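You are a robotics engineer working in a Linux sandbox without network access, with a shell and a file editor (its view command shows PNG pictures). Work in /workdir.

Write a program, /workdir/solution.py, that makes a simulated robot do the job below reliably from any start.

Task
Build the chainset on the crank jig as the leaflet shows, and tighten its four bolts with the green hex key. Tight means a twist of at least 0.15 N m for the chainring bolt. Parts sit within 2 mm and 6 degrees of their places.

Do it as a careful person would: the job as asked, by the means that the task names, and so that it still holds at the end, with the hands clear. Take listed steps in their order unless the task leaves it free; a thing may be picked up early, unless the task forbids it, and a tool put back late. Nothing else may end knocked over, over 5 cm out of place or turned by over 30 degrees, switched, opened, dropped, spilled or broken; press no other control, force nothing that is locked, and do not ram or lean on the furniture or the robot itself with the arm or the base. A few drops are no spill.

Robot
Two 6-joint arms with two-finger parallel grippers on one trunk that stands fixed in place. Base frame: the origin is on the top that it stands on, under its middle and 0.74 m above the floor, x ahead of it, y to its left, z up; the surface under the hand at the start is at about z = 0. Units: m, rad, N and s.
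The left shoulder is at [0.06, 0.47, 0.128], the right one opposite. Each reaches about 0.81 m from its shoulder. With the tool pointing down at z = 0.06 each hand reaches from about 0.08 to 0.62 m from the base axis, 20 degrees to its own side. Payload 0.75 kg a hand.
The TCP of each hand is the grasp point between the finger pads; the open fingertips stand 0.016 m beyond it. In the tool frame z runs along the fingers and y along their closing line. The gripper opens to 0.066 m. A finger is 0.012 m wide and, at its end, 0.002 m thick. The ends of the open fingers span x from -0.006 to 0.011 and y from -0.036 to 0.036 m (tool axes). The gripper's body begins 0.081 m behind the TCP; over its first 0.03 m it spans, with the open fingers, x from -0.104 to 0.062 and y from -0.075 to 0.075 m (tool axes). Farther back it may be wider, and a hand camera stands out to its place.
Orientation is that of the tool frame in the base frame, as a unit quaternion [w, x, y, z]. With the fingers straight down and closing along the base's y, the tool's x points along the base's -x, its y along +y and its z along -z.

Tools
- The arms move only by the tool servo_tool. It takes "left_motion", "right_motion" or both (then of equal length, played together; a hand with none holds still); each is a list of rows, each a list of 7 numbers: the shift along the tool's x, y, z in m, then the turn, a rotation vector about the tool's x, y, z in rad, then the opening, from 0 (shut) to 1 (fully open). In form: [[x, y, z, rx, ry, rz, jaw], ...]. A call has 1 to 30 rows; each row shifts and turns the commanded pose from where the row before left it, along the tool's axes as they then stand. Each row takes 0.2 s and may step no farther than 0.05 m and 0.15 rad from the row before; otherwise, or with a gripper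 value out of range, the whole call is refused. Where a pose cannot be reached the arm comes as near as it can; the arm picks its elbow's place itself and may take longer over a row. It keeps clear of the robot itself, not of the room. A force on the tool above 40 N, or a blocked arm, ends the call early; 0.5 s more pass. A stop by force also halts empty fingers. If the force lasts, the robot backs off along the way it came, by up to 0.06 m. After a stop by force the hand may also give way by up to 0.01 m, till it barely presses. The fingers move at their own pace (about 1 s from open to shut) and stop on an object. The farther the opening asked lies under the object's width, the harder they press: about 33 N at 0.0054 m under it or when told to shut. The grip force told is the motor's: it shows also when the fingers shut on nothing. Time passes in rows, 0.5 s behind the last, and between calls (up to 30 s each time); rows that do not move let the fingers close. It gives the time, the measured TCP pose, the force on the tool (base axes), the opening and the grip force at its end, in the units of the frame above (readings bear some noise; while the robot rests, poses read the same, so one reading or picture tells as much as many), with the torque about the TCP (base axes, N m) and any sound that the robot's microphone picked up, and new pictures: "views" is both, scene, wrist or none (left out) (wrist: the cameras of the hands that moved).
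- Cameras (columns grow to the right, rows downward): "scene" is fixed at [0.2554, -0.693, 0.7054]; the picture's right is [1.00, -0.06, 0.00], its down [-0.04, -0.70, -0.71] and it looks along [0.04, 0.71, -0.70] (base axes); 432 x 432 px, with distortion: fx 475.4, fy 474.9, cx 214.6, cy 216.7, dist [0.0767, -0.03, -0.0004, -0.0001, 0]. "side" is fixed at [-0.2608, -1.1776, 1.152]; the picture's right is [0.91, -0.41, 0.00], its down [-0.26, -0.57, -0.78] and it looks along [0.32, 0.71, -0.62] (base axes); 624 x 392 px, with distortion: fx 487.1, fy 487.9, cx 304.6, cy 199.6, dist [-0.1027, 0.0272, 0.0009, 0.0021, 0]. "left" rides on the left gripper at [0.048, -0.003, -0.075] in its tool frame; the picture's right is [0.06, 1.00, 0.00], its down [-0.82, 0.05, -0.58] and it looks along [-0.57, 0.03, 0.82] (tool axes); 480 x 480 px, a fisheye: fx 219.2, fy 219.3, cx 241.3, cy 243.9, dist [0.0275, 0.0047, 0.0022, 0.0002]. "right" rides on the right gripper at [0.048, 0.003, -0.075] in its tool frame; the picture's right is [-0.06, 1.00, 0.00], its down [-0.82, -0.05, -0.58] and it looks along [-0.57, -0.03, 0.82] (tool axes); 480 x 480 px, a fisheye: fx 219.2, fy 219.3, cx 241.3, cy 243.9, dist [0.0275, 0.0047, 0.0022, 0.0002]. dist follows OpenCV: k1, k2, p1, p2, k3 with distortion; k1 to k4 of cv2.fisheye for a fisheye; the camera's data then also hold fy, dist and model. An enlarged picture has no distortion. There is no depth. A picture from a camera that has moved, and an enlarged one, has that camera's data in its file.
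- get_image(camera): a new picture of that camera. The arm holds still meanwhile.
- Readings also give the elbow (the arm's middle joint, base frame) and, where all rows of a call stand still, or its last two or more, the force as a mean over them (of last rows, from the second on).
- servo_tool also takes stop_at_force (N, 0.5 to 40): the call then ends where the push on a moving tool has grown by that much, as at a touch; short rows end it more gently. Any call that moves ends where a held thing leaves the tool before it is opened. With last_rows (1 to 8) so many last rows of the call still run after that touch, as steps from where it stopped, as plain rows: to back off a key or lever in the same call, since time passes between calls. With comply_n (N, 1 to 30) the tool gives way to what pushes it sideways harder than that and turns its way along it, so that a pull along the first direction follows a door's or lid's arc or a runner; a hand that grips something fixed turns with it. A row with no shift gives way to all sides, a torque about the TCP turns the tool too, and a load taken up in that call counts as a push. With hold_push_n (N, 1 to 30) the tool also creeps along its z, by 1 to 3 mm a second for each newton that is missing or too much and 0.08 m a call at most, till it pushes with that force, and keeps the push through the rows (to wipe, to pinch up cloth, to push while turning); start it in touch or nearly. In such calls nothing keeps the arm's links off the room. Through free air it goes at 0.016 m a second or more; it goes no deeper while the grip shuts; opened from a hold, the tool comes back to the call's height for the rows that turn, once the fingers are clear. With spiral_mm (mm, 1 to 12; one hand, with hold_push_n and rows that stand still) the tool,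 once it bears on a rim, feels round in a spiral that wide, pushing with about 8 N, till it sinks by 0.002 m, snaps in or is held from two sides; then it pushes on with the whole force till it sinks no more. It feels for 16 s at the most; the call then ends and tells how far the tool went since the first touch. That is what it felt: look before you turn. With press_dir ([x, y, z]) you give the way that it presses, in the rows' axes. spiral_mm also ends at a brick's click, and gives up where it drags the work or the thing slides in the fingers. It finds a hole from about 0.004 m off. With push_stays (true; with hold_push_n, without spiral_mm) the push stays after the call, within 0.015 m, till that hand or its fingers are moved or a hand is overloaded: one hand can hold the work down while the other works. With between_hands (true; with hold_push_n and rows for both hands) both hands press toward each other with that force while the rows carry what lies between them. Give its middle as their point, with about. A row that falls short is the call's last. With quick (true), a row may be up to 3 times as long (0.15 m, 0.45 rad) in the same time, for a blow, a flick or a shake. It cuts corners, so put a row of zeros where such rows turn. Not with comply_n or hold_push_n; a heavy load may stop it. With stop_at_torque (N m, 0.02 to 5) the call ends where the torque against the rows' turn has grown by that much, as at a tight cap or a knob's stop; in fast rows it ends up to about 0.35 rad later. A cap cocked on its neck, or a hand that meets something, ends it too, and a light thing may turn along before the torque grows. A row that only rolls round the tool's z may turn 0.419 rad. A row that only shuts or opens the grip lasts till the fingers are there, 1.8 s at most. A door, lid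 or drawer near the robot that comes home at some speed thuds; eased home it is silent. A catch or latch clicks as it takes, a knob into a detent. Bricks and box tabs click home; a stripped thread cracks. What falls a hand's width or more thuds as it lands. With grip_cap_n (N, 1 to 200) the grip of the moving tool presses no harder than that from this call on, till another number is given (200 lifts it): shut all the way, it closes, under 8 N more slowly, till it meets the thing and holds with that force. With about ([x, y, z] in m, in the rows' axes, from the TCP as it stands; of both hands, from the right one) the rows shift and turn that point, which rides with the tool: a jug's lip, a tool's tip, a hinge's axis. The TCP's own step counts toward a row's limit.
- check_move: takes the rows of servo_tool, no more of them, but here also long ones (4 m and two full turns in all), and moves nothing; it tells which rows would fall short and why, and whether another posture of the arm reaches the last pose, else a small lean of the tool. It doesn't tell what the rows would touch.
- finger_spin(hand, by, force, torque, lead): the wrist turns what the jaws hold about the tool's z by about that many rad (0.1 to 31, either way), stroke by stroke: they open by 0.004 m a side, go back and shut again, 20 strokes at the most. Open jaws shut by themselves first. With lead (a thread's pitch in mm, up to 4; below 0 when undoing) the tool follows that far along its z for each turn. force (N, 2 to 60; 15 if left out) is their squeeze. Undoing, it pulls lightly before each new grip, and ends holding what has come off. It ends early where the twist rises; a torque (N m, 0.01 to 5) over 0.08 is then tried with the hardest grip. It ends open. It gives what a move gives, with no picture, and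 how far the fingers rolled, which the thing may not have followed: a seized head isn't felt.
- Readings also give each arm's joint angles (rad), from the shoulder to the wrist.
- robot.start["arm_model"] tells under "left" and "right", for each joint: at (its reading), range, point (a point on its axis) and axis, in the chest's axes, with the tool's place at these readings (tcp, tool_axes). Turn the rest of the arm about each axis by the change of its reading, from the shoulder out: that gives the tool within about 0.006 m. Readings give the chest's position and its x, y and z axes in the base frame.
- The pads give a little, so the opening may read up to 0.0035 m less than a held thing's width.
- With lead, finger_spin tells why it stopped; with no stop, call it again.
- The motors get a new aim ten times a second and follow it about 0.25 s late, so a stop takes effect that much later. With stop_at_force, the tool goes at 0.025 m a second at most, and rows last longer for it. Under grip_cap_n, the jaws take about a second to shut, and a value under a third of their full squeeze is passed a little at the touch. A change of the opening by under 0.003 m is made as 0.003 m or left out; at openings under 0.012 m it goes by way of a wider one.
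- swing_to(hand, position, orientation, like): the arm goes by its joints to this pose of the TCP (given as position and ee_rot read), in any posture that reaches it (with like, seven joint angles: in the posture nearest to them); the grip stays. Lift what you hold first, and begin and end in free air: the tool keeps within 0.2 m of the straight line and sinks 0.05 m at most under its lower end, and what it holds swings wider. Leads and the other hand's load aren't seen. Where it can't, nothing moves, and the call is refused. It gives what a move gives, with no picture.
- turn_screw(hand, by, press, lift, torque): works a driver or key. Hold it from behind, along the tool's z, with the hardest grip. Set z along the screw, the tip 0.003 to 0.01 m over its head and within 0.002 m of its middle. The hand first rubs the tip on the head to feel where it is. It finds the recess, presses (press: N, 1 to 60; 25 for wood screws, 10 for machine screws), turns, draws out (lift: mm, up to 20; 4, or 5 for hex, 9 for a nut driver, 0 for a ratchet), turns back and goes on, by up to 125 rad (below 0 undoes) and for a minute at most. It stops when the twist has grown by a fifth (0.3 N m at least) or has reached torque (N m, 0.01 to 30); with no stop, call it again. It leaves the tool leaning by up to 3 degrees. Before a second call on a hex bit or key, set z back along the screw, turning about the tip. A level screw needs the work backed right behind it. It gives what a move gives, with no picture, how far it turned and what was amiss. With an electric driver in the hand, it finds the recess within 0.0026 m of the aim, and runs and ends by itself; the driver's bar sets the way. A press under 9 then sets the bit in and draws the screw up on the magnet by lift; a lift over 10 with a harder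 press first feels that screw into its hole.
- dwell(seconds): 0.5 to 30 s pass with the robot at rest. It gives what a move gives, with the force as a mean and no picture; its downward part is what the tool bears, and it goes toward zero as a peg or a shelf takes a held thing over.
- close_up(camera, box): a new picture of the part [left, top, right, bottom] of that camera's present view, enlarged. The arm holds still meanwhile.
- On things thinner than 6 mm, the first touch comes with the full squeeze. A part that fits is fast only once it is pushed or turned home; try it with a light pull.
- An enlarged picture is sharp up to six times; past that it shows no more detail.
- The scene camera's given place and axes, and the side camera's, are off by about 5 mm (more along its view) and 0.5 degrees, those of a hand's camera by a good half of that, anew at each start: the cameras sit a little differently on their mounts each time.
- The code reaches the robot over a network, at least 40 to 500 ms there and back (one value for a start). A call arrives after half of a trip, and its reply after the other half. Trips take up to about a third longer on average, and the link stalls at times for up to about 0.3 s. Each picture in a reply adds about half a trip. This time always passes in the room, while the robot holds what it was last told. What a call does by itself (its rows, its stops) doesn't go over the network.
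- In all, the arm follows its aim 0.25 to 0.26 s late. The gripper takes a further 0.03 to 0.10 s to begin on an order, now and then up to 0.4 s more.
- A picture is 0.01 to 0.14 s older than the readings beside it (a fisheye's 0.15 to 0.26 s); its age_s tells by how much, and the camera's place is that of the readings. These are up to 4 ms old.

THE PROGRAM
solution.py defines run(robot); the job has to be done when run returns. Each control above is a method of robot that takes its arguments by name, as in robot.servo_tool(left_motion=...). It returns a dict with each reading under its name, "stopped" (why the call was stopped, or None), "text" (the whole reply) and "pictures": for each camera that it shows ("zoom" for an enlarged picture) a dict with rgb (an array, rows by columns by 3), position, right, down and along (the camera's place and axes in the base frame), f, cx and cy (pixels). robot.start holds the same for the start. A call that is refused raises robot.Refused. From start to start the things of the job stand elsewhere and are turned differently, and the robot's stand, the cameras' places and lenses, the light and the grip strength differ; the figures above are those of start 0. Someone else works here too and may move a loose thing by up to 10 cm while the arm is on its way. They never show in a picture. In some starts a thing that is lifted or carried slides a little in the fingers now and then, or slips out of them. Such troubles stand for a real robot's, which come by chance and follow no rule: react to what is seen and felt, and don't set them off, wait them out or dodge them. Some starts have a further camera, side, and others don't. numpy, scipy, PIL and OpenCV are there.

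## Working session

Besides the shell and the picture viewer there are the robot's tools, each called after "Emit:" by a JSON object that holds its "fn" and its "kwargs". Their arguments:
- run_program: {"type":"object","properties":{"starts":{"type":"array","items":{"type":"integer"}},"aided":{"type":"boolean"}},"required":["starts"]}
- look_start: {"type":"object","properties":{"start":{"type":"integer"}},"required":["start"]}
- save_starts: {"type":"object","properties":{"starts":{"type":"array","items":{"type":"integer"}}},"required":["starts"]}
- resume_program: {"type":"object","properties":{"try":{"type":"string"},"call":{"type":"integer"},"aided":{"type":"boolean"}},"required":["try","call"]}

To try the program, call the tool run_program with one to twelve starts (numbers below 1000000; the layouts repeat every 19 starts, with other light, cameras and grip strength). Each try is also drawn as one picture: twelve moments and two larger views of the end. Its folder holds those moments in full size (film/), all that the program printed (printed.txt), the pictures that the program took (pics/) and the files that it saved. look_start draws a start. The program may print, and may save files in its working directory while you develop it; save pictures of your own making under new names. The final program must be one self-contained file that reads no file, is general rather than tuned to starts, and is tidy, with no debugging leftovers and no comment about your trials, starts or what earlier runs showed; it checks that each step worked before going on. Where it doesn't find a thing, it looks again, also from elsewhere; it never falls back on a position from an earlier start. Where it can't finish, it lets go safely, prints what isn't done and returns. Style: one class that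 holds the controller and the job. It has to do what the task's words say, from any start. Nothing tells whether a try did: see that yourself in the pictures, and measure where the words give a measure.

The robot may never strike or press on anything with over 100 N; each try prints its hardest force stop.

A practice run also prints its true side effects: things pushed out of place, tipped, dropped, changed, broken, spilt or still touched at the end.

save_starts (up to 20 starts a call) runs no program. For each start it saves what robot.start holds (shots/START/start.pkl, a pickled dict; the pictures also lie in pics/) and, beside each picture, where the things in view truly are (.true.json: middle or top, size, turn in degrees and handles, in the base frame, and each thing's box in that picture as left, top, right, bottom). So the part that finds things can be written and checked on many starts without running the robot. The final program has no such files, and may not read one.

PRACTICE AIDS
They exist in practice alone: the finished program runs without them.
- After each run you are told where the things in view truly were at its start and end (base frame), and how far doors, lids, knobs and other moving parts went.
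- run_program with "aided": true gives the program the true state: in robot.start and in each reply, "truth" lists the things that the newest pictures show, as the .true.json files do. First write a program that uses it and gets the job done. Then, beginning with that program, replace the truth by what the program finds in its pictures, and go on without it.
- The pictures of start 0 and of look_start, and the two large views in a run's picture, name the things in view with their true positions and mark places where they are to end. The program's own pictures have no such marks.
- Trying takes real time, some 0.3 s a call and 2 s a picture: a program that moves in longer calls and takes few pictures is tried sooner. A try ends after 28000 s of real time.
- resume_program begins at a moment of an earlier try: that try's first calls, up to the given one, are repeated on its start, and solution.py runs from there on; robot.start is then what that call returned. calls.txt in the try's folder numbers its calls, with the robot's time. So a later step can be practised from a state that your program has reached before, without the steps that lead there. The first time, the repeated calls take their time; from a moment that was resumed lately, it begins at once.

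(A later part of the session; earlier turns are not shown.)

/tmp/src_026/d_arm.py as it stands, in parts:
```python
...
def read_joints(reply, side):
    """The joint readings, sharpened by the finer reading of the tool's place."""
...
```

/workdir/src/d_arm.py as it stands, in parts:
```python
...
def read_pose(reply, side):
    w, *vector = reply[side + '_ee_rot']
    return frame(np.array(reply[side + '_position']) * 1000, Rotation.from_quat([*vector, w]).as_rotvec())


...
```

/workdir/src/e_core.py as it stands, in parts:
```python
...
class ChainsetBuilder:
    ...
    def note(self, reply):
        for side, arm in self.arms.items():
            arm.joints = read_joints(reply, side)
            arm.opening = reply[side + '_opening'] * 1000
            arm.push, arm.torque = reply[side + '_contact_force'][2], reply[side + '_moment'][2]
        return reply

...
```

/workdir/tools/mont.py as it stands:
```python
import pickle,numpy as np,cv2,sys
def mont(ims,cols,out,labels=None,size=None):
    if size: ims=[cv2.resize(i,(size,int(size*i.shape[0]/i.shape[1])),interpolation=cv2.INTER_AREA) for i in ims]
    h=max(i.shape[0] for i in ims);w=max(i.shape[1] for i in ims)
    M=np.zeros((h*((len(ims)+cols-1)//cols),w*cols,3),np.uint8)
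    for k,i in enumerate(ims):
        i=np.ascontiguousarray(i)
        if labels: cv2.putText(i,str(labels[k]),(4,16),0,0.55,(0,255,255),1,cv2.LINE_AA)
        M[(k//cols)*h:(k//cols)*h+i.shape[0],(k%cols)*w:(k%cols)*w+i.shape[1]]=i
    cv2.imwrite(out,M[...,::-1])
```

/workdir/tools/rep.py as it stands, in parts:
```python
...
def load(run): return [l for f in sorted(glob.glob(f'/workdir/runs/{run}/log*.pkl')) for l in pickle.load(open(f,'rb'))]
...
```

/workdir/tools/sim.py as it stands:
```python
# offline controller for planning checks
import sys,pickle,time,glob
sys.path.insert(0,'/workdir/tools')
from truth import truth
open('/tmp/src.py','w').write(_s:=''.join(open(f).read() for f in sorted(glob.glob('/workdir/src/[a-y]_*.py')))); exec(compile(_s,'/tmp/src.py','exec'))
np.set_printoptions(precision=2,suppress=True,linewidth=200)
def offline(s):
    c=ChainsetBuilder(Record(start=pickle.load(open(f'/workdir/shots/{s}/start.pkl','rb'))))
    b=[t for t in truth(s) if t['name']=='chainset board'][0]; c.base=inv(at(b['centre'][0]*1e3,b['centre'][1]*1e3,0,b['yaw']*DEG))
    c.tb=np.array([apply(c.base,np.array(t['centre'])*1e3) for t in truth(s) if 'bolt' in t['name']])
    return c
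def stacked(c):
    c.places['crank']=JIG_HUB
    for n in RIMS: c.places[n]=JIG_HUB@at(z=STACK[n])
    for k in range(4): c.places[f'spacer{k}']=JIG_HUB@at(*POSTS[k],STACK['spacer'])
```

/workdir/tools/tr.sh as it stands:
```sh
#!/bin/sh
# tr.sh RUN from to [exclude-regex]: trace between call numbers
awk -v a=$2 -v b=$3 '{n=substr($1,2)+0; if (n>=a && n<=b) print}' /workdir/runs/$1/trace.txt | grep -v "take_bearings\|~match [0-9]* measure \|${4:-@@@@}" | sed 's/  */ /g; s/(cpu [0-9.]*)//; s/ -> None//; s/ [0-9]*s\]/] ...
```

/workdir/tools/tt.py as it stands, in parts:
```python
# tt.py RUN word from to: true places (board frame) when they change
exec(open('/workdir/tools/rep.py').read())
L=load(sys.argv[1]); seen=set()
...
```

Emit:
{"fn": "run_program", "kwargs": {"starts": [0,1,2,3,4,6,9,10,11,13,14,16], "aided": true}}

```text
start 0: the program ran to its end; ended at 1576 s after 900 calls; force stops 0; side effects: none; picture: runs/026_start0/film.png
truly, at the start (base frame, m): crank arm middle [0.458, 0.05, 0.037], turned -84.0 degrees; chain guard middle [0.402, 0.306, 0.028], turned -84.0 degrees; big chainring middle [0.457, -0.181, 0.026], turned -84.0 degrees; small chainring middle [0.241, 0.249, 0.026], turned -84.0 degrees; chainring spacer middle [0.318, -0.165, 0.023], turned -84.0 degrees; chainring spacer middle [0.322, -0.201, 0.023], turned -84.0 degrees; chainring spacer middle [0.325, -0.236, 0.023], turned -84.0 degrees; chainring spacer middle [0.329, -0.272, 0.023], turned -84.0 degrees; chainring bolt middle [0.212, -0.196, 0.006], turned -174.0 degrees; chainring bolt middle [0.4, -0.004, 0.018], turned 112.0 degrees; chainring bolt middle [0.285, -0.167, 0.018], turned 81.0 degrees; chainring bolt middle [0.413, -0.339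, 0.006], turned -126.0 degrees; chainset board middle [0.359, 0.036, 0.024], turned -84.0 degrees; crank jig middle [0.289, -0.012, 0.032], turned -84.0 degrees; hex key middle [0.385, -0.309, 0.064], turned 6.0 degrees; chainset leaflet middle [0.642, 0.051, 0.133], turned -83.0 degrees
truly, at the end (base frame, m): crank arm middle [0.289, -0.008, 0.055], turned -84.0 degrees; chain guard middle [0.281, 0.063, 0.057], turned -84.0 degrees; big chainring middle [0.281, 0.063, 0.062], turned -84.0 degrees; small chainring middle [0.281, 0.063, 0.07], turned -84.0 degrees; chainring spacer middle [0.305, 0.092, 0.066], turned 61.0 degrees; chainring spacer middle [0.252, 0.087, 0.066], turned 75.0 degrees; chainring spacer middle [0.311, 0.039, 0.066], turned 45.0 degrees; chainring spacer middle [0.258, 0.033, 0.066], turned 17.0 degrees; chainring bolt middle [0.257, 0.033, 0.071], turned -60.0 degrees; chainring bolt middle [0.311, 0.039, 0.071], turned -60.0 degrees; chainring bolt middle [0.251, 0.087, 0.071], turned -44.0 degrees; chainring bolt middle [0.305, 0.092, 0.071], turned -124.0 degrees; hex key middle [0.385, -0.309, 0.064], turned 7.0 degrees; scrap tray middle [0.522, -0.661, 0.013], turned -84.0 degrees; chainset board middle [0.36, 0.035, 0.024], turned -84.0 degrees; chainset leaflet middle [0.642, 0.051, 0.133], turned -83.0 degrees
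The chainset is built and its four bolts are tight.
real 3872 cpu 152 mishaps 0

start 1: the program ran to its end; ended at 2079 s after 1143 calls; force stops 0; side effects: none; picture: runs/026_start1/film.png
truly, at the start (base frame, m): crank arm middle [0.453, 0.006, 0.037], turned -87.0 degrees; chain guard middle [0.411, 0.265, 0.028], turned -87.0 degrees; big chainring middle [0.439, -0.224, 0.026], turned -87.0 degrees; small chainring middle [0.247, 0.217, 0.026], turned -87.0 degrees; chainring spacer middle [0.3, -0.201, 0.023], turned -87.0 degrees; chainring spacer middle [0.302, -0.237, 0.023], turned -87.0 degrees; chainring spacer middle [0.304, -0.273, 0.023], turned -87.0 degrees; chainring spacer middle [0.305, -0.309, 0.023], turned -87.0 degrees; chainring bolt middle [0.23, 0.125, 0.018], turned -72.0 degrees; chainring bolt middle [0.375, -0.018, 0.018], turned -64.0 degrees; chainring bolt middle [0.214, -0.334, 0.018], turned -1.0 degrees; chainring bolt middle [0.202, -0.133, 0.018], turned -47.0 degrees; hex key middle [0.359, -0.348, 0.064], turned 3.0 degrees; crank jig middle [0.28, -0.046, 0.032], turned -87.0 degrees; chainset board middle [0.353, -0.003, 0.024], turned -87.0 degrees; chainset leaflet middle [0.631, 0.006, 0.133], turned -88.0 degrees
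truly, at the end (base frame, m): crank arm middle [0.281, -0.043, 0.055], turned -87.0 degrees; chain guard middle [0.277, 0.028, 0.057], turned -87.0 degrees; big chainring middle [0.277, 0.028, 0.062], turned -87.0 degrees; small chainring middle [0.278, 0.028, 0.07], turned -87.0 degrees; chainring spacer middle [0.303, 0.056, 0.066], turned 37.0 degrees; chainring spacer middle [0.25, 0.054, 0.066], turned -143.0 degrees; chainring spacer middle [0.305, 0.003, 0.066], turned -138.0 degrees; chainring spacer middle [0.252, 0.0, 0.066], turned -16.0 degrees; chainring bolt middle [0.303, 0.056, 0.071], turned 111.0 degrees; chainring bolt middle [0.249, 0.054, 0.071], turned 50.0 degrees; chainring bolt middle [0.305, 0.002, 0.071], turned -90.0 degrees; chainring bolt middle [0.252, 0.0, 0.071], turned 175.0 degrees; hex key middle [0.358, -0.349, 0.064], turned 4.0 degrees; scrap tray middle [0.476, -0.708, 0.013], turned -87.0 degrees; crank jig middle [0.28, -0.047, 0.032], turned -87.0 degrees
The chainset is built and its four bolts are tight.
real 5299 cpu 190 mishaps 0

start 2: the program ran to its end; ended at 2220 s after 1154 calls; force stops 1, the hardest at 40 N; side effects: none; picture: runs/026_start2/film.png
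truly, at the start (base frame, m): crank arm middle [0.414, -0.035, 0.037], turned -96.0 degrees; chain guard middle [0.409, 0.228, 0.028], turned -96.0 degrees; big chainring middle [0.367, -0.261, 0.026], turned -96.0 degrees; small chainring middle [0.24, 0.204, 0.026], turned -96.0 degrees; chainring spacer middle [0.234, -0.217, 0.023], turned -96.0 degrees; chainring spacer middle [0.23, -0.253, 0.023], turned -96.0 degrees; chainring spacer middle [0.227, -0.289, 0.023], turned -96.0 degrees; chainring spacer middle [0.223, -0.325, 0.023], turned -96.0 degrees; chainring bolt middle [0.107, -0.266, 0.006], turned 172.0 degrees; chainring bolt middle [0.338, -0.146, 0.018], turned 64.0 degrees; chainring bolt middle [0.164, -0.349, 0.018], turned 155.0 degrees; chainring bolt middle [0.122, -0.158, 0.006], turned -151.0 degrees; chainset board middle [0.314, -0.029, 0.024], turned -96.0 degrees; crank jig middle [0.236, -0.062, 0.032], turned -96.0 degrees; hex key middle [0.271, -0.372, 0.064], turned -6.0 degrees; chainset leaflet middle [0.593, -0.056, 0.133], turned -96.0 degrees
truly, at the end (base frame, m): crank arm middle [0.236, -0.057, 0.055], turned -96.0 degrees; chain guard middle [0.243, 0.013, 0.057], turned -96.0 degrees; big chainring middle [0.243, 0.013, 0.062], turned -96.0 degrees; small chainring middle [0.243, 0.013, 0.07], turned -95.0 degrees; chainring spacer middle [0.272, 0.037, 0.066], turned 29.0 degrees; chainring spacer middle [0.219, 0.042, 0.066], turned -163.0 degrees; chainring spacer middle [0.267, -0.016, 0.066], turned -13.0 degrees; chainring spacer middle [0.214, -0.011, 0.066], turned -143.0 degrees; chainring bolt middle [0.267, -0.016, 0.071], turned -101.0 degrees; chainring bolt middle [0.219, 0.043, 0.071], turned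 -119.0 degrees; chainring bolt middle [0.214, -0.011, 0.071], turned -165.0 degrees; chainring bolt middle [0.272, 0.037, 0.071], turned 133.0 degrees; hex key middle [0.269, -0.371, 0.064], turned -5.0 degrees; scrap tray middle [0.335, -0.745, 0.013], turned -96.0 degrees; crank jig middle [0.236, -0.062, 0.032], turned -96.0 degrees; chainset board middle [0.314, -0.029, 0.024], turned -96.0 degrees
The chainset is built and its four bolts are tight.
real 5253 cpu 196 mishaps 1

start 3: the program ran to its end; ended at 716 s after 405 calls; force stops 1, the hardest at 40 N; side effects: ring bolt is still touched; picture: runs/026_start3/film.png
truly, at the start (base frame, m): crank arm middle [0.377, 0.013, 0.037], turned -83.0 degrees; chain guard middle [0.316, 0.269, 0.028], turned -83.0 degrees; big chainring middle [0.379, -0.217, 0.026], turned -83.0 degrees; small chainring middle [0.156, 0.209, 0.026], turned -83.0 degrees; chainring spacer middle [0.24, -0.204, 0.023], turned -83.0 degrees; chainring spacer middle [0.244, -0.239, 0.023], turned -83.0 degrees; chainring spacer middle [0.248, -0.275, 0.023], turned -83.0 degrees; chainring spacer middle [0.252, -0.311, 0.023], turned -83.0 degrees; chainring bolt middle [0.392, -0.329, 0.018], turned 52.0 degrees; chainring bolt middle [0.14, -0.081, 0.018], turned 15.0 degrees; chainring bolt middle [0.211, -0.228, 0.018], turned 75.0 degrees; chainring bolt middle [0.206, -0.358, 0.018], turned 132.0 degrees; chainset board middle [0.278, -0.003, 0.024], turned -83.0 degrees; hex key middle [0.309, -0.346, 0.064], turned 7.0 degrees; chainset leaflet middle [0.56, -0.005, 0.133], turned -84.0 degrees; crank jig middle [0.208, -0.051, 0.032], turned -83.0 degrees
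truly, at the end (base frame, m): crank arm middle [0.204, -0.049, 0.056], turned -84.0 degrees; chain guard middle [0.195, 0.022, 0.059], turned -84.0 degrees; big chainring middle [0.195, 0.022, 0.064], turned -84.0 degrees; small chainring middle [0.195, 0.022, 0.072], turned -84.0 degrees; chainring spacer middle [0.218, 0.051, 0.07], turned -159.0 degrees; chainring spacer middle [0.166, 0.045, 0.065], turned -139.0 degrees; chainring spacer middle [0.224, -0.002, 0.07], turned -113.0 degrees; chainring spacer middle [0.172, -0.008, 0.065], turned -123.0 degrees; chainring bolt middle [0.388, -0.331, 0.018], turned 51.0 degrees; chainring bolt middle [0.137, -0.082, 0.018], turned 15.0 degrees; chainring bolt middle [0.224, -0.002, 0.075], turned -8.0 degrees; chainring bolt middle [0.141, 0.042, 0.078], turned 15.0 degrees; crank jig middle [0.205, -0.052, 0.032], turned -84.0 degrees; chainset board middle [0.276, -0.004, 0.024], turned -84.0 degrees; chainset leaflet middle [0.56, -0.005, 0.133], turned -84.0 degrees; hex key middle [0.304, -0.348, 0.064], turned 6.0 degrees
Gave up, as the left arm did not finish a move. Not done: starting bolt2, starting bolt3, starting bolt1, tightening bolt0, tightening bolt2, tightening bolt3, tightening bolt1, putting the key back, checking the chainset
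real 1390 cpu 88 mishaps 8

start 4: the program ran to its end; ended at 1392 s after 670 calls; force stops 0; side effects: none; picture: runs/026_start4/film.png
truly, at the start (base frame, m): crank arm middle [0.454, -0.022, 0.037], turned -95.0 degrees; chain guard middle [0.445, 0.241, 0.028], turned -95.0 degrees; big chainring middle [0.411, -0.248, 0.026], turned -95.0 degrees; small chainring middle [0.276, 0.214, 0.026], turned -95.0 degrees; chainring spacer middle [0.276, -0.207, 0.023], turned -95.0 degrees; chainring spacer middle [0.274, -0.243, 0.023], turned -95.0 degrees; chainring spacer middle [0.271, -0.279, 0.023], turned -95.0 degrees; chainring spacer middle [0.268, -0.315, 0.023], turned -95.0 degrees; chainring bolt middle [0.183, -0.237, 0.018], turned 174.0 degrees; chainring bolt middle [0.276, -0.401, 0.007], turned -52.0 degrees; chainring bolt middle [0.234, -0.325, 0.018], turned 87.0 degrees; chainring bolt middle [0.323, -0.402, 0.007], turned 63.0 degrees; hex key middle [0.316, -0.361, 0.064], turned -5.0 degrees; crank jig middle [0.276, -0.052, 0.032], turned -95.0 degrees; chainset board middle [0.354, -0.018, 0.024], turned -95.0 degrees; chainset leaflet middle [0.636, -0.034, 0.133], turned -93.0 degrees
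truly, at the end (base frame, m): crank arm middle [0.276, -0.047, 0.055], turned -95.0 degrees; chain guard middle [0.282, 0.023, 0.058], turned -95.0 degrees; big chainring middle [0.282, 0.023, 0.063], turned -95.0 degrees; small chainring middle [0.282, 0.024, 0.071], turned -95.0 degrees; chainring spacer middle [0.311, 0.048, 0.067], turned -175.0 degrees; chainring spacer middle [0.258, 0.052, 0.067], turned -168.0 degrees; chainring spacer middle [0.307, -0.006, 0.067], turned -159.0 degrees; chainring spacer middle [0.254, -0.001, 0.067], turned -150.0 degrees; chainring bolt middle [0.258, 0.053, 0.071], turned 121.0 degrees; chainring bolt middle [0.307, -0.006, 0.072], turned -139.0 degrees; chainring bolt middle [0.253, -0.001, 0.072], turned 155.0 degrees; chainring bolt middle [0.311, 0.048, 0.072], turned -121.0 degrees; hex key middle [0.316, -0.361, 0.064], turned -5.0 degrees; crank jig middle [0.276, -0.051, 0.032], turned -95.0 degrees; scrap tray middle [0.387, -0.733, 0.013], turned -95.0 degrees; chainset board middle [0.354, -0.017, 0.024], turned -95.0 degrees
Gave up, as the right arm did not finish a move. Not done: tightening bolt0, tightening bolt2, tightening bolt3, tightening bolt1, putting the key back, checking the chainset
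real 2916 cpu 113 mishaps 7

start 6: the program ran to its end; ended at 1760 s after 922 calls; force stops 0; side effects: none; picture: runs/026_start6/film.png
truly, at the start (base frame, m): crank arm middle [0.462, 0.057, 0.037], turned -84.0 degrees; chain guard middle [0.406, 0.314, 0.028], turned -84.0 degrees; big chainring middle [0.461, -0.173, 0.026], turned -84.0 degrees; small chainring middle [0.245, 0.257, 0.026], turned -84.0 degrees; chainring spacer middle [0.322, -0.157, 0.023], turned -84.0 degrees; chainring spacer middle [0.326, -0.193, 0.023], turned -84.0 degrees; chainring spacer middle [0.329, -0.229, 0.023], turned -84.0 degrees; chainring spacer middle [0.333, -0.265, 0.023], turned -84.0 degrees; chainring bolt middle [0.461, -0.069, 0.018], turned -173.0 degrees; chainring bolt middle [0.216, -0.051, 0.018], turned -135.0 degrees; chainring bolt middle [0.38, -0.342, 0.007], turned 169.0 degrees; chainring bolt middle [0.313, -0.296, 0.018], turned 80.0 degrees; hex key middle [0.389, -0.301, 0.064], turned 6.0 degrees; crank jig middle [0.293, -0.004, 0.032], turned -84.0 degrees; chainset board middle [0.363, 0.043, 0.024], turned -84.0 degrees; chainset leaflet middle [0.642, 0.072, 0.133], turned -84.0 degrees
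truly, at the end (base frame, m): crank arm middle [0.292, 0.0, 0.055], turned -84.0 degrees; chain guard middle [0.285, 0.07, 0.057], turned -84.0 degrees; big chainring middle [0.284, 0.071, 0.062], turned -84.0 degrees; small chainring middle [0.285, 0.071, 0.07], turned -84.0 degrees; chainring spacer middle [0.308, 0.1, 0.066], turned 162.0 degrees; chainring spacer middle [0.255, 0.095, 0.066], turned 173.0 degrees; chainring spacer middle [0.314, 0.047, 0.066], turned -162.0 degrees; chainring spacer middle [0.261, 0.041, 0.066], turned -173.0 degrees; chainring bolt middle [0.314, 0.047, 0.071], turned -55.0 degrees; chainring bolt middle [0.309, 0.1, 0.071], turned -12.0 degrees; chainring bolt middle [0.255, 0.095, 0.071], turned 179.0 degrees; chainring bolt middle [0.261, 0.041, 0.071], turned -36.0 degrees; hex key middle [0.39, -0.301, 0.064], turned 5.0 degrees; scrap tray middle [0.526, -0.654, 0.013], turned -84.0 degrees; chainset board middle [0.363, 0.043, 0.024], turned -84.0 degrees; chainset leaflet middle [0.642, 0.072, 0.133], turned -84.0 degrees
The chainset is built and its four bolts are tight.
real 4358 cpu 151 mishaps 0

start 9: the program ran to its end; ended at 2106 s after 1018 calls; force stops 0; side effects: none; picture: runs/026_start9/film.png
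truly, at the start (base frame, m): crank arm middle [0.457, 0.134, 0.037], turned -85.0 degrees; chain guard middle [0.403, 0.391, 0.028], turned -85.0 degrees; big chainring middle [0.454, -0.097, 0.026], turned -85.0 degrees; small chainring middle [0.242, 0.335, 0.026], turned -85.0 degrees; chainring spacer middle [0.315, -0.08, 0.023], turned -85.0 degrees; chainring spacer middle [0.318, -0.116, 0.023], turned -85.0 degrees; chainring spacer middle [0.322, -0.151, 0.023], turned -85.0 degrees; chainring spacer middle [0.325, -0.187, 0.023], turned -85.0 degrees; chainring bolt middle [0.398, 0.154, 0.018], turned -99.0 degrees; chainring bolt middle [0.181, 0.147, 0.007], turned -102.0 degrees; chainring bolt middle [0.208, 0.07, 0.018], turned -179.0 degrees; chainring bolt middle [0.204, -0.181, 0.006], turned -162.0 degrees; crank jig middle [0.287, 0.073, 0.032], turned -85.0 degrees; chainset board middle [0.358, 0.12, 0.024], turned -85.0 degrees; hex key middle [0.381, -0.224, 0.064], turned 5.0 degrees; chainset leaflet middle [0.637, 0.222, 0.133], turned -84.0 degrees
truly, at the end (base frame, m): crank arm middle [0.287, 0.078, 0.055], turned -85.0 degrees; chain guard middle [0.281, 0.148, 0.057], turned -85.0 degrees; big chainring middle [0.281, 0.148, 0.062], turned 5.0 degrees; small chainring middle [0.281, 0.149, 0.07], turned -85.0 degrees; chainring spacer middle [0.305, 0.178, 0.066], turned 48.0 degrees; chainring spacer middle [0.252, 0.173, 0.066], turned 73.0 degrees; chainring spacer middle [0.309, 0.124, 0.066], turned 141.0 degrees; chainring spacer middle [0.257, 0.119, 0.066], turned 148.0 degrees; chainring bolt middle [0.251, 0.173, 0.071], turned 136.0 degrees; chainring bolt middle [0.305, 0.178, 0.071], turned 47.0 degrees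; chainring bolt middle [0.256, 0.119, 0.071], turned 140.0 degrees; chainring bolt middle [0.31, 0.124, 0.071], turned 123.0 degrees; hex key middle [0.382, -0.224, 0.064], turned 5.0 degrees; chainset leaflet middle [0.637, 0.222, 0.133], turned -84.0 degrees; scrap tray middle [0.515, -0.578, 0.013], turned -85.0 degrees; chainset board middle [0.358, 0.12, 0.024], turned -85.0 degrees
The chainset is built and its four bolts are tight.
real 4930 cpu 168 mishaps 1

start 10: the program ran to its end; ended at 1098 s after 625 calls; force stops 0; side effects: none; picture: runs/026_start10/film.png
truly, at the start (base frame, m): crank arm middle [0.401, 0.035, 0.037], turned -93.0 degrees; chain guard middle [0.386, 0.298, 0.028], turned -93.0 degrees; big chainring middle [0.364, -0.192, 0.026], turned -93.0 degrees; small chainring middle [0.218, 0.267, 0.026], turned -93.0 degrees; chainring spacer middle [0.228, -0.154, 0.023], turned -93.0 degrees; chainring spacer middle [0.226, -0.19, 0.023], turned -93.0 degrees; chainring spacer middle [0.224, -0.226, 0.023], turned -93.0 degrees; chainring spacer middle [0.222, -0.262, 0.023], turned -93.0 degrees; chainring bolt middle [0.114, -0.337, 0.007], turned 72.0 degrees; chainring bolt middle [0.043, -0.32, 0.006], turned -129.0 degrees; chainring bolt middle [0.297, -0.085, 0.018], turned 102.0 degrees; chainring bolt middle [0.298, -0.048, 0.018], turned 131.0 degrees; hex key middle [0.272, -0.307, 0.064], turned -3.0 degrees; crank jig middle [0.224, 0.001, 0.032], turned -93.0 degrees; chainset board middle [0.301, 0.037, 0.024], turned -93.0 degrees; chainset leaflet middle [0.58, -0.017, 0.133], turned -94.0 degrees
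truly, at the end (base frame, m): crank arm middle [0.224, 0.006, 0.055], turned -93.0 degrees; chain guard middle [0.228, 0.076, 0.058], turned -93.0 degrees; big chainring middle [0.228, 0.076, 0.063], turned -93.0 degrees; small chainring middle [0.228, 0.076, 0.07], turned -93.0 degrees; chainring spacer middle [0.256, 0.102, 0.066], turned 49.0 degrees; chainring spacer middle [0.203, 0.105, 0.066], turned 169.0 degrees; chainring spacer middle [0.253, 0.048, 0.067], turned 178.0 degrees; chainring spacer middle [0.199, 0.051, 0.066], turned -162.0 degrees; chainring bolt middle [0.2, 0.051, 0.071], turned -139.0 degrees; chainring bolt middle [0.043, -0.32, 0.006], turned -129.0 degrees; chainring bolt middle [0.253, 0.048, 0.071], turned 18.0 degrees; chainring bolt middle [0.203, 0.105, 0.071], turned 168.0 degrees; hex key middle [0.272, -0.307, 0.064], turned -3.0 degrees; scrap tray middle [0.352, -0.677, 0.013], turned -93.0 degrees; chainset board middle [0.301, 0.037, 0.024], turned -93.0 degrees; rusty bearing middle [0.331, -0.781, 0.024], turned 87.0 degrees
Gave up, as no hand can take the part where it lies. Not done: starting bolt1, tightening bolt0, tightening bolt2, tightening bolt3, tightening bolt1, putting the key back, checking the chainset
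real 2482 cpu 128 mishaps 5

start 11: the program ran to its end; ended at 1677 s after 963 calls; force stops 0; side effects: none; picture: runs/026_start11/film.png
truly, at the start (base frame, m): crank arm middle [0.442, 0.006, 0.037], turned -94.0 degrees; chain guard middle [0.429, 0.269, 0.028], turned -94.0 degrees; big chainring middle [0.403, -0.221, 0.026], turned -94.0 degrees; small chainring middle [0.26, 0.239, 0.026], turned -94.0 degrees; chainring spacer middle [0.268, -0.182, 0.023], turned -94.0 degrees; chainring spacer middle [0.266, -0.218, 0.023], turned -94.0 degrees; chainring spacer middle [0.263, -0.254, 0.023], turned -94.0 degrees; chainring spacer middle [0.261, -0.29, 0.023], turned -94.0 degrees; chainring bolt middle [0.194, -0.077, 0.018], turned 168.0 degrees; chainring bolt middle [0.387, 0.055, 0.018], turned 78.0 degrees; chainring bolt middle [0.174, -0.201, 0.018], turned 123.0 degrees; chainring bolt middle [0.403, -0.324, 0.018], turned 131.0 degrees; hex key middle [0.31, -0.335, 0.064], turned -4.0 degrees; crank jig middle [0.265, -0.027, 0.032], turned -94.0 degrees; chainset board middle [0.342, 0.009, 0.024], turned -94.0 degrees; chainset leaflet middle [0.619, 0.006, 0.133], turned -92.0 degrees
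truly, at the end (base frame, m): crank arm middle [0.261, -0.023, 0.055], turned -94.0 degrees; chain guard middle [0.266, 0.048, 0.057], turned -94.0 degrees; big chainring middle [0.266, 0.048, 0.062], turned -94.0 degrees; small chainring middle [0.266, 0.048, 0.07], turned -94.0 degrees; chainring spacer middle [0.295, 0.073, 0.066], turned 168.0 degrees; chainring spacer middle [0.241, 0.077, 0.066], turned -179.0 degrees; chainring spacer middle [0.291, 0.019, 0.066], turned -157.0 degrees; chainring spacer middle [0.237, 0.023, 0.066], turned -163.0 degrees; chainring bolt middle [0.294, 0.073, 0.071], turned 6.0 degrees; chainring bolt middle [0.237, 0.023, 0.071], turned 76.0 degrees; chainring bolt middle [0.241, 0.077, 0.071], turned -89.0 degrees; chainring bolt middle [0.291, 0.019, 0.071], turned -64.0 degrees; hex key middle [0.304, -0.336, 0.064], turned -4.0 degrees; scrap tray middle [0.387, -0.706, 0.013], turned -94.0 degrees; crank jig middle [0.261, -0.027, 0.032], turned -94.0 degrees; chainset board middle [0.338, 0.007, 0.024], turned -94.0 degrees
The chainset is built and its four bolts are tight.
real 3996 cpu 167 mishaps 3

start 13: the program ran to its end; ended at 1881 s after 981 calls; force stops 0; side effects: none; picture: runs/026_start13/film.png
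truly, at the start (base frame, m): crank arm middle [0.427, 0.008, 0.037], turned -93.0 degrees; chain guard middle [0.41, 0.27, 0.028], turned -93.0 degrees; big chainring middle [0.391, -0.22, 0.026], turned -93.0 degrees; small chainring middle [0.242, 0.238, 0.026], turned -93.0 degrees; chainring spacer middle [0.255, -0.183, 0.023], turned -93.0 degrees; chainring spacer middle [0.254, -0.219, 0.023], turned -93.0 degrees; chainring spacer middle [0.252, -0.255, 0.023], turned -93.0 degrees; chainring spacer middle [0.25, -0.291, 0.023], turned -93.0 degrees; chainring bolt middle [0.157, -0.27, 0.018], turned -13.0 degrees; chainring bolt middle [0.327, 0.078, 0.018], turned 18.0 degrees; chainring bolt middle [0.178, -0.008, 0.018], turned -17.0 degrees; chainring bolt middle [0.29, -0.228, 0.018], turned -19.0 degrees; crank jig middle [0.25, -0.027, 0.032], turned -93.0 degrees; chainset board middle [0.327, 0.009, 0.024], turned -93.0 degrees; hex key middle [0.3, -0.335, 0.064], turned -3.0 degrees; chainset leaflet middle [0.611, -0.051, 0.133], turned -93.0 degrees
truly, at the end (base frame, m): crank arm middle [0.251, -0.024, 0.055], turned -93.0 degrees; chain guard middle [0.254, 0.047, 0.057], turned -93.0 degrees; big chainring middle [0.255, 0.047, 0.062], turned -93.0 degrees; small chainring middle [0.255, 0.047, 0.07], turned -93.0 degrees; chainring spacer middle [0.283, 0.072, 0.066], turned -178.0 degrees; chainring spacer middle [0.229, 0.075, 0.066], turned -168.0 degrees; chainring spacer middle [0.28, 0.019, 0.066], turned -147.0 degrees; chainring spacer middle [0.227, 0.021, 0.066], turned -151.0 degrees; chainring bolt middle [0.28, 0.019, 0.071], turned -52.0 degrees; chainring bolt middle [0.283, 0.072, 0.071], turned -16.0 degrees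; chainring bolt middle [0.226, 0.021, 0.071], turned 24.0 degrees; chainring bolt middle [0.229, 0.075, 0.071], turned -79.0 degrees; hex key middle [0.298, -0.337, 0.064], turned -9.0 degrees; scrap tray middle [0.382, -0.705, 0.013], turned -93.0 degrees; crank jig middle [0.25, -0.028, 0.032], turned -93.0 degrees
The chainset is built and its four bolts are tight.
real 4485 cpu 179 mishaps 2

start 14: the program ran to its end; ended at 983 s after 539 calls; force stops 0; side effects: none; picture: runs/026_start14/film.png
truly, at the start (base frame, m): crank arm middle [0.456, 0.016, 0.037], turned -89.0 degrees; chain guard middle [0.422, 0.277, 0.028], turned -89.0 degrees; big chainring middle [0.435, -0.213, 0.026], turned -89.0 degrees; small chainring middle [0.257, 0.234, 0.026], turned -89.0 degrees; chainring spacer middle [0.298, -0.185, 0.023], turned -89.0 degrees; chainring spacer middle [0.298, -0.221, 0.023], turned -89.0 degrees; chainring spacer middle [0.299, -0.257, 0.023], turned -89.0 degrees; chainring spacer middle [0.299, -0.293, 0.023], turned -89.0 degrees; chainring bolt middle [0.327, 0.126, 0.018], turned -157.0 degrees; chainring bolt middle [0.156, -0.384, 0.006], turned 70.0 degrees; chainring bolt middle [0.354, 0.003, 0.018], turned -148.0 degrees; chainring bolt middle [0.336, -0.199, 0.018], turned 105.0 degrees; chainset board middle [0.356, 0.011, 0.024], turned -89.0 degrees; crank jig middle [0.282, -0.03, 0.032], turned -89.0 degrees; hex key middle [0.352, -0.334, 0.064], turned 1.0 degrees; chainset leaflet middle [0.642, 0.006, 0.133], turned -89.0 degrees
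truly, at the end (base frame, m): crank arm middle [0.28, -0.027, 0.055], turned -90.0 degrees; chain guard middle [0.279, 0.044, 0.058], turned -90.0 degrees; big chainring middle [0.279, 0.044, 0.063], turned -90.0 degrees; small chainring middle [0.279, 0.044, 0.071], turned -90.0 degrees; chainring spacer middle [0.306, 0.071, 0.067], turned 47.0 degrees; chainring spacer middle [0.252, 0.071, 0.067], turned 48.0 degrees; chainring spacer middle [0.306, 0.017, 0.067], turned 26.0 degrees; chainring spacer middle [0.253, 0.017, 0.067], turned 0.0 degrees; chainring bolt middle [0.252, 0.017, 0.072], turned 62.0 degrees; chainring bolt middle [0.156, -0.384, 0.006], turned 70.0 degrees; chainring bolt middle [0.306, 0.018, 0.072], turned -129.0 degrees; chainring bolt middle [0.252, 0.071, 0.072], turned -87.0 degrees; hex key middle [0.348, -0.335, 0.064], turned 1.0 degrees; scrap tray middle [0.458, -0.698, 0.013], turned -89.0 degrees; crank jig middle [0.28, -0.031, 0.032], turned -89.0 degrees; chainset board middle [0.354, 0.01, 0.024], turned -89.0 degrees
Gave up, as the right arm did not finish a move. Not done: starting bolt1, tightening bolt0, tightening bolt2, tightening bolt3, tightening bolt1, putting the key back, checking the chainset
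real 2150 cpu 114 mishaps 4

start 16: the program ran to its end; ended at 1981 s after 932 calls; force stops 0; side effects: none; picture: runs/026_start16/film.png
truly, at the start (base frame, m): crank arm middle [0.445, 0.009, 0.037], turned -92.0 degrees; chain guard middle [0.425, 0.271, 0.028], turned -92.0 degrees; big chainring middle [0.411, -0.219, 0.026], turned -92.0 degrees; small chainring middle [0.257, 0.237, 0.026], turned -92.0 degrees; chainring spacer middle [0.275, -0.184, 0.023], turned -92.0 degrees; chainring spacer middle [0.274, -0.22, 0.023], turned -92.0 degrees; chainring spacer middle [0.273, -0.256, 0.023], turned -92.0 degrees; chainring spacer middle [0.271, -0.292, 0.023], turned -92.0 degrees; chainring bolt middle [0.118, -0.147, 0.006], turned 165.0 degrees; chainring bolt middle [0.335, 0.034, 0.018], turned 95.0 degrees; chainring bolt middle [0.309, -0.374, 0.009], turned 120.0 degrees; chainring bolt middle [0.224, -0.328, 0.018], turned 136.0 degrees; hex key middle [0.322, -0.336, 0.064], turned -2.0 degrees; crank jig middle [0.268, -0.028, 0.032], turned -92.0 degrees; chainset board middle [0.345, 0.009, 0.024], turned -92.0 degrees; chainset leaflet middle [0.625, 0.021, 0.133], turned -94.0 degrees
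truly, at the end (base frame, m): crank arm middle [0.268, -0.025, 0.055], turned -93.0 degrees; chain guard middle [0.272, 0.046, 0.057], turned -92.0 degrees; big chainring middle [0.272, 0.046, 0.062], turned -92.0 degrees; small chainring middle [0.272, 0.046, 0.07], turned -92.0 degrees; chainring spacer middle [0.3, 0.072, 0.066], turned 172.0 degrees; chainring spacer middle [0.246, 0.074, 0.066], turned -162.0 degrees; chainring spacer middle [0.297, 0.018, 0.066], turned -169.0 degrees; chainring spacer middle [0.244, 0.021, 0.066], turned -162.0 degrees; chainring bolt middle [0.246, 0.074, 0.071], turned -78.0 degrees; chainring bolt middle [0.3, 0.072, 0.071], turned -4.0 degrees; chainring bolt middle [0.244, 0.021, 0.071], turned -61.0 degrees; chainring bolt middle [0.297, 0.018, 0.071], turned -94.0 degrees; hex key middle [0.323, -0.335, 0.064], turned -2.0 degrees; scrap tray middle [0.408, -0.704, 0.013], turned -92.0 degrees; crank jig middle [0.268, -0.029, 0.032], turned -92.0 degrees; chainset board middle [0.345, 0.009, 0.024], turned -92.0 degrees
The chainset is built and its four bolts are tight.
real 4461 cpu 157 mishaps 0
```

```bash
cd /workdir; for s in 2 3 4 9 10 11 13 14; do echo "== $s"; grep "MISHAP\|HALT" runs/026_start$s/trace.txt | cut -c1-140; done
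```

```text
== 2
[489 955s]   HALT servo_tool stopped in row 3 (right hand): the force on the tool passed its limit at 40 N (the readings are from after the 
[489 955s]   MISHAP the right arm did not finish a move in take
== 3
[392 703s]     HALT servo_tool stopped in row 29 (left hand): the force on the tool passed its limit at 40 N (the readings are from after th
[392 703s]     MISHAP the left arm did not finish a move in travel
[394 705s]  MISHAP the left arm did not finish a move in recover
[396 706s]  MISHAP the left arm did not finish a move in recover
[398 708s]  MISHAP the left arm did not finish a move in recover
[399 710s]  MISHAP the left arm did not finish a move in travel
[401 711s]  MISHAP the left arm did not finish a move in recover
[403 713s]  MISHAP the left arm did not finish a move in recover
[405 716s]  MISHAP the left arm did not finish a move in recover
== 4
[246 476s]   MISHAP bolt0 has moved in take
[252 492s]   MISHAP bolt0 has moved in take
[368 741s]   MISHAP the right arm did not finish a move in take
[656 1365s]    MISHAP the right arm did not finish a move in travel
[660 1371s]    MISHAP the right arm did not finish a move in travel
[664 1377s]    MISHAP the right arm did not finish a move in travel
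[668 1383s]    MISHAP the right arm did not finish a move in travel
== 9
[254 515s]   MISHAP bolt0 has moved in take
== 10
[611 1071s]   MISHAP bolt1 has moved in take
[614 1075s]   MISHAP no hand can take the part where it lies in take
[617 1080s]   MISHAP no hand can take the part where it lies in take
[620 1084s]   MISHAP no hand can take the part where it lies in take
[623 1089s]   MISHAP no hand can take the part where it lies in take
== 11
[360 621s]   MISHAP bolt2 has moved in take
[365 627s]   MISHAP bolt2 has moved in take
[566 1002s]   MISHAP bolt1 has moved in take
== 13
[97 215s]   MISHAP bolt1 is no longer where it was in take
[326 601s]   MISHAP bolt0 has moved in take
== 14
[526 961s]    MISHAP the right arm did not finish a move in travel
[530 968s]    MISHAP the right arm did not finish a move in travel
[534 974s]    MISHAP the right arm did not finish a move in travel
[538 980s]    MISHAP the right arm did not finish a move in travel
```

```bash
cd /workdir; grep CHECKP runs/026_start3/trace.txt | tail -4; tools/tr.sh 026_start3 368 405 'match' | cut -c1-190
```

```text
[226 379s] CHECKPOINT 12 fitting small
[252 422s] CHECKPOINT 13 starting bolt0
[350 619s] CHECKPOINT 14 starting bolt2
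[398 708s] CHECKPOINT 15 starting bolt3
[368] jaw right 27.90 -> 27.90 F 0.10
[370] jaw right 46 -> 45.90 F 0.10
[371] measure right pic371 bolt2 <8.4 53.6 18.5 y0 t90.0> (0.40 0.40 0.20 0.02 0.02 0.06) -> (<9.0 53.5 18.6 y0 t89.6> 0.44) 
[371] identify right pic371 bolt2 [20.12 53.7 19.38] 12.50 -> (<9.0 53.5 18.6 y0 t89.6> 0.56) 
[371] =start_bolt False
[371] >start_bolt bolt2
[371] plan bolt2 ((<-61.9 -101.9 69.0 y0 t0.0> 0) ..36) 4 -> pick(right bolt2 cost 0.29 w13 gap5.0 tool<30.2 53.6 30.5 y0 t135.0>) 
[371] >take pick(right bolt2 cost 0.29 w13 gap5.0 tool<30.2 53.6 30.5 y0 t135.0>)
[372] travel right <30.2 53.6 72.5 y0 t135.0> 
[373] measure right pic373 bolt2 <10.2 53.3 14.8 y0 t71.0> (0.40 0.40 0.20 0.02 0.02 0.06) -> (<11.9 53.3 15.8 y0 t71.5> 0.34) 
[373] identify right pic373 bolt2 [20.01 53.55 18.67] 7.50 -> (<11.9 53.3 15.8 y0 t71.5> 0.48) 
[375] measure right pic375 bolt2 <7.4 52.8 14.8 y0 t71.0> (0.40 0.40 0.20 0.02 0.02 0.06) -> (<7.7 54.9 12.0 y-6 t73.4> 0.39) 
[375] identify right pic375 bolt2 [22.32 53.3 19.29] 1.75 -> (<7.7 54.9 12.0 y-6 t73.4> 0.48) 
[378] settle right True 2 [-0.49 0.93 8.71]
[384] sink right 6 [-1.06 1.9 2.56] F (-0.30 -0.60 6.60)
[385] jaw right 0 -> 12.00 F 26.10
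[387] grip right bolt2 [ -1.76 0.06 25.81 174.51 0.04 43.93]
[387] check_load right <9.8 56.2 32.0 y-5 t74.4> -> <9.5 56.4 32.4 y-5 t74.1> 
[387] =start_bolt False
[387] >start_bolt bolt2
[387] >fit_on right ((<-61.9 -101.9 69.0 y0 t0.0> 0) ..36)
[387] >approach right ((<-61.9 -101.9 69.0 y0 t0.0> 0) ..36) (0) 16
[389] travel right <-60.0 -91.4 108.6 y-100 t151.7> 
[390] grip right bolt2 [ -1.66 -0.03 25.96 174.44 0.05 43.82]
[390] check_load right <-61.9 -101.9 71.0 y-100 t0.0> -> <-62.2 -101.7 77.1 y-100 t1.0> 
[390] =approach place(0.06 <-61.9 -101.9 69.0 y-100 t0.0> drop 0)
[392] HALT servo_tool stopped in row 29 (left hand): the force on the tool passed its limit at 40 N (the readings are from after the stop) (hand on the other arm); the co
[392] MISHAP the left arm did not finish a move in travel
[392] >recover
[394] MISHAP the left arm did not finish a move in recover
[394] >recover
[396] MISHAP the left arm did not finish a move in recover
[396] >recover
[398] MISHAP the left arm did not finish a move in recover
[398] CHECKPOINT 15 starting bolt3
[399] MISHAP the left arm did not finish a move in travel
[399] >recover
[401] MISHAP the left arm did not finish a move in recover
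[401] >recover
[403] MISHAP the left arm did not finish a move in recover
[403] >recover
[405] MISHAP the left arm did not finish a move in recover
```

View /workdir/runs/026_start3/film.png

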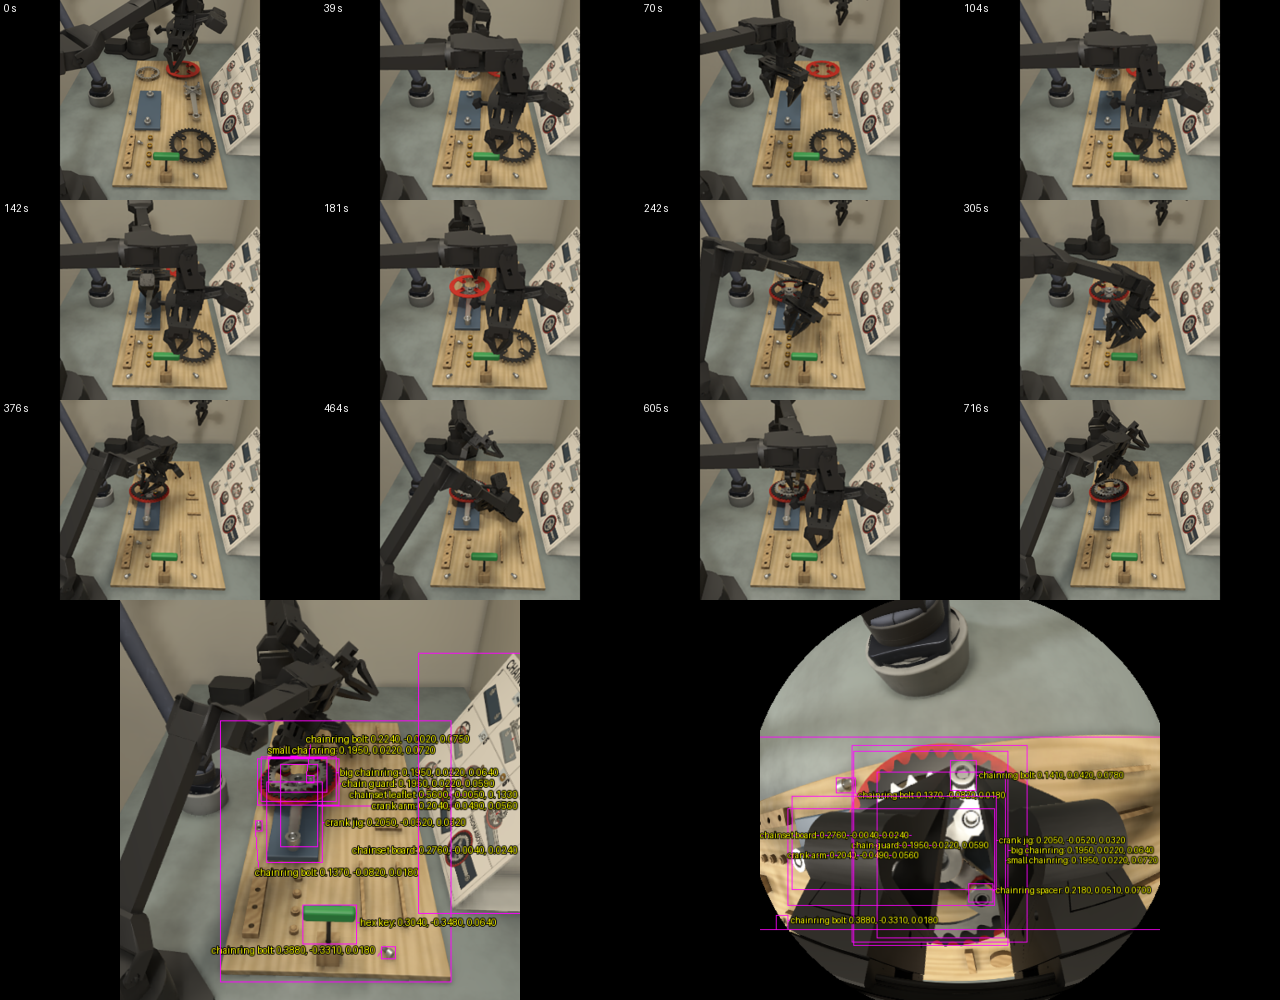

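```bash
cd /workdir; export OMP_NUM_THREADS=1; cat tools/tt.py; python3 tools/tt.py 026_start3 bolt 371 391 | cut -c1-220; python3 tools/ov.py 026_start3 371 373 375 387 390 375r; cat > /tmp/q.py <<'E'
exec(open('/workdir/tools/rep.py').read())
run,a,b=sys.argv[1],int(sys.argv[2]),int(sys.argv[3])
L=load(run)
for l in L:
    if a<=l['n']<=b and l['kind']=='servo_tool':
        r=l['r']; t=r['text']; print(l['n'],l['by'][:40],'|',t[:t.index('clock')][:420].replace('\n',' '))
        for h in ('left','right'): print('     ',h,r[h+'_contact_force'],read_joints(r,h),r[h+'_position'])
E
cp /tmp/q.py tools/sv.py; python3 tools/sv.py 026_start3 391 396
```

```text
# tt.py RUN word from to: true places (board frame) when they change
exec(open('/workdir/tools/rep.py').read())
L=load(sys.argv[1]); seen=set()
for l in L:
    if l['kind']=='close_up':
        T=true_of(l,sys.argv[2])
        if int(sys.argv[3])<=l['n']<=int(sys.argv[4]):
            new=['(%.0f %.0f %.0f y%.0f t%s)'%(*p,y,t) for p,y,t in T]; out=[x for x in new if x not in seen]; seen|=set(new)
            if out: print(l['n'],*out)
371 (337 77 18 y135 t90) (63 -146 18 y99 t90) (-7 -49 71 y76 t0) (19 52 18 y-90 t90)
387 (21 55 38 y-95 t90)
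390 (-61 -99 90 y93 t16)
391 play<steer<steer<slide<fit_on<advance | 
      left [4.4, -1.3, 0.6] [-0.22 -0.11  1.71 -0.06  1.52 -0.22] [0.3816, 0.387, 0.2237]
      right [3.6, 7.8, 0.3] [1.19 0.78 0.88 0.44 1.64 1.22] [0.1767, 0.0467, 0.0969]
392 play<steer<steer<travel<stand_by<fit_on | 
      left [-1.1, 0.7, 0.4] [-1.23 -0.11  2.13  1.02  0.99  0.42] [0.3138, 0.1807, 0.1756]
      right [1.4, 2.9, 4.0] [1.24 0.78 0.9  0.43 1.66 1.2 ] [0.1471, 0.0443, 0.087]
393 play<recover<persist<persist<build<body | 
      left [0.1, 0.9, -1.2] [-1.23 -0.11  2.13  1.02  0.99  0.41] [0.314, 0.181, 0.1755]
      right [0.6, 2.1, 2.8] [1.24 0.78 0.9  0.43 1.66 1.2 ] [0.1471, 0.0443, 0.087]
394 play<steer<steer<slide<recover<persist | 
      left [-0.6, 0.4, -1.0] [-1.23 -0.11  2.13  1.02  0.99  0.41] [0.3145, 0.1816, 0.1751]
      right [1.6, 3.5, 2.7] [1.24 0.78 0.9  0.43 1.66 1.2 ] [0.1471, 0.0443, 0.087]
395 play<recover<persist<persist<build<body | 
      left [-0.2, 2.0, 0.0] [-1.23 -0.11  2.13  1.02  0.99  0.41] [0.3145, 0.1816, 0.1751]
      right [1.8, 3.7, 3.3] [1.24 0.78 0.9  0.43 1.66 1.2 ] [0.147, 0.0443, 0.087]
396 play<steer<steer<slide<recover<persist | 
      left [-0.5, 1.3, -1.6] [-1.23 -0.11  2.13  1.02  0.99  0.41] [0.3145, 0.1816, 0.1751]
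      right [0.0, 2.9, 3.0] [1.24 0.78 0.9  0.43 1.66 1.2 ] [0.147, 0.0443, 0.087]
```

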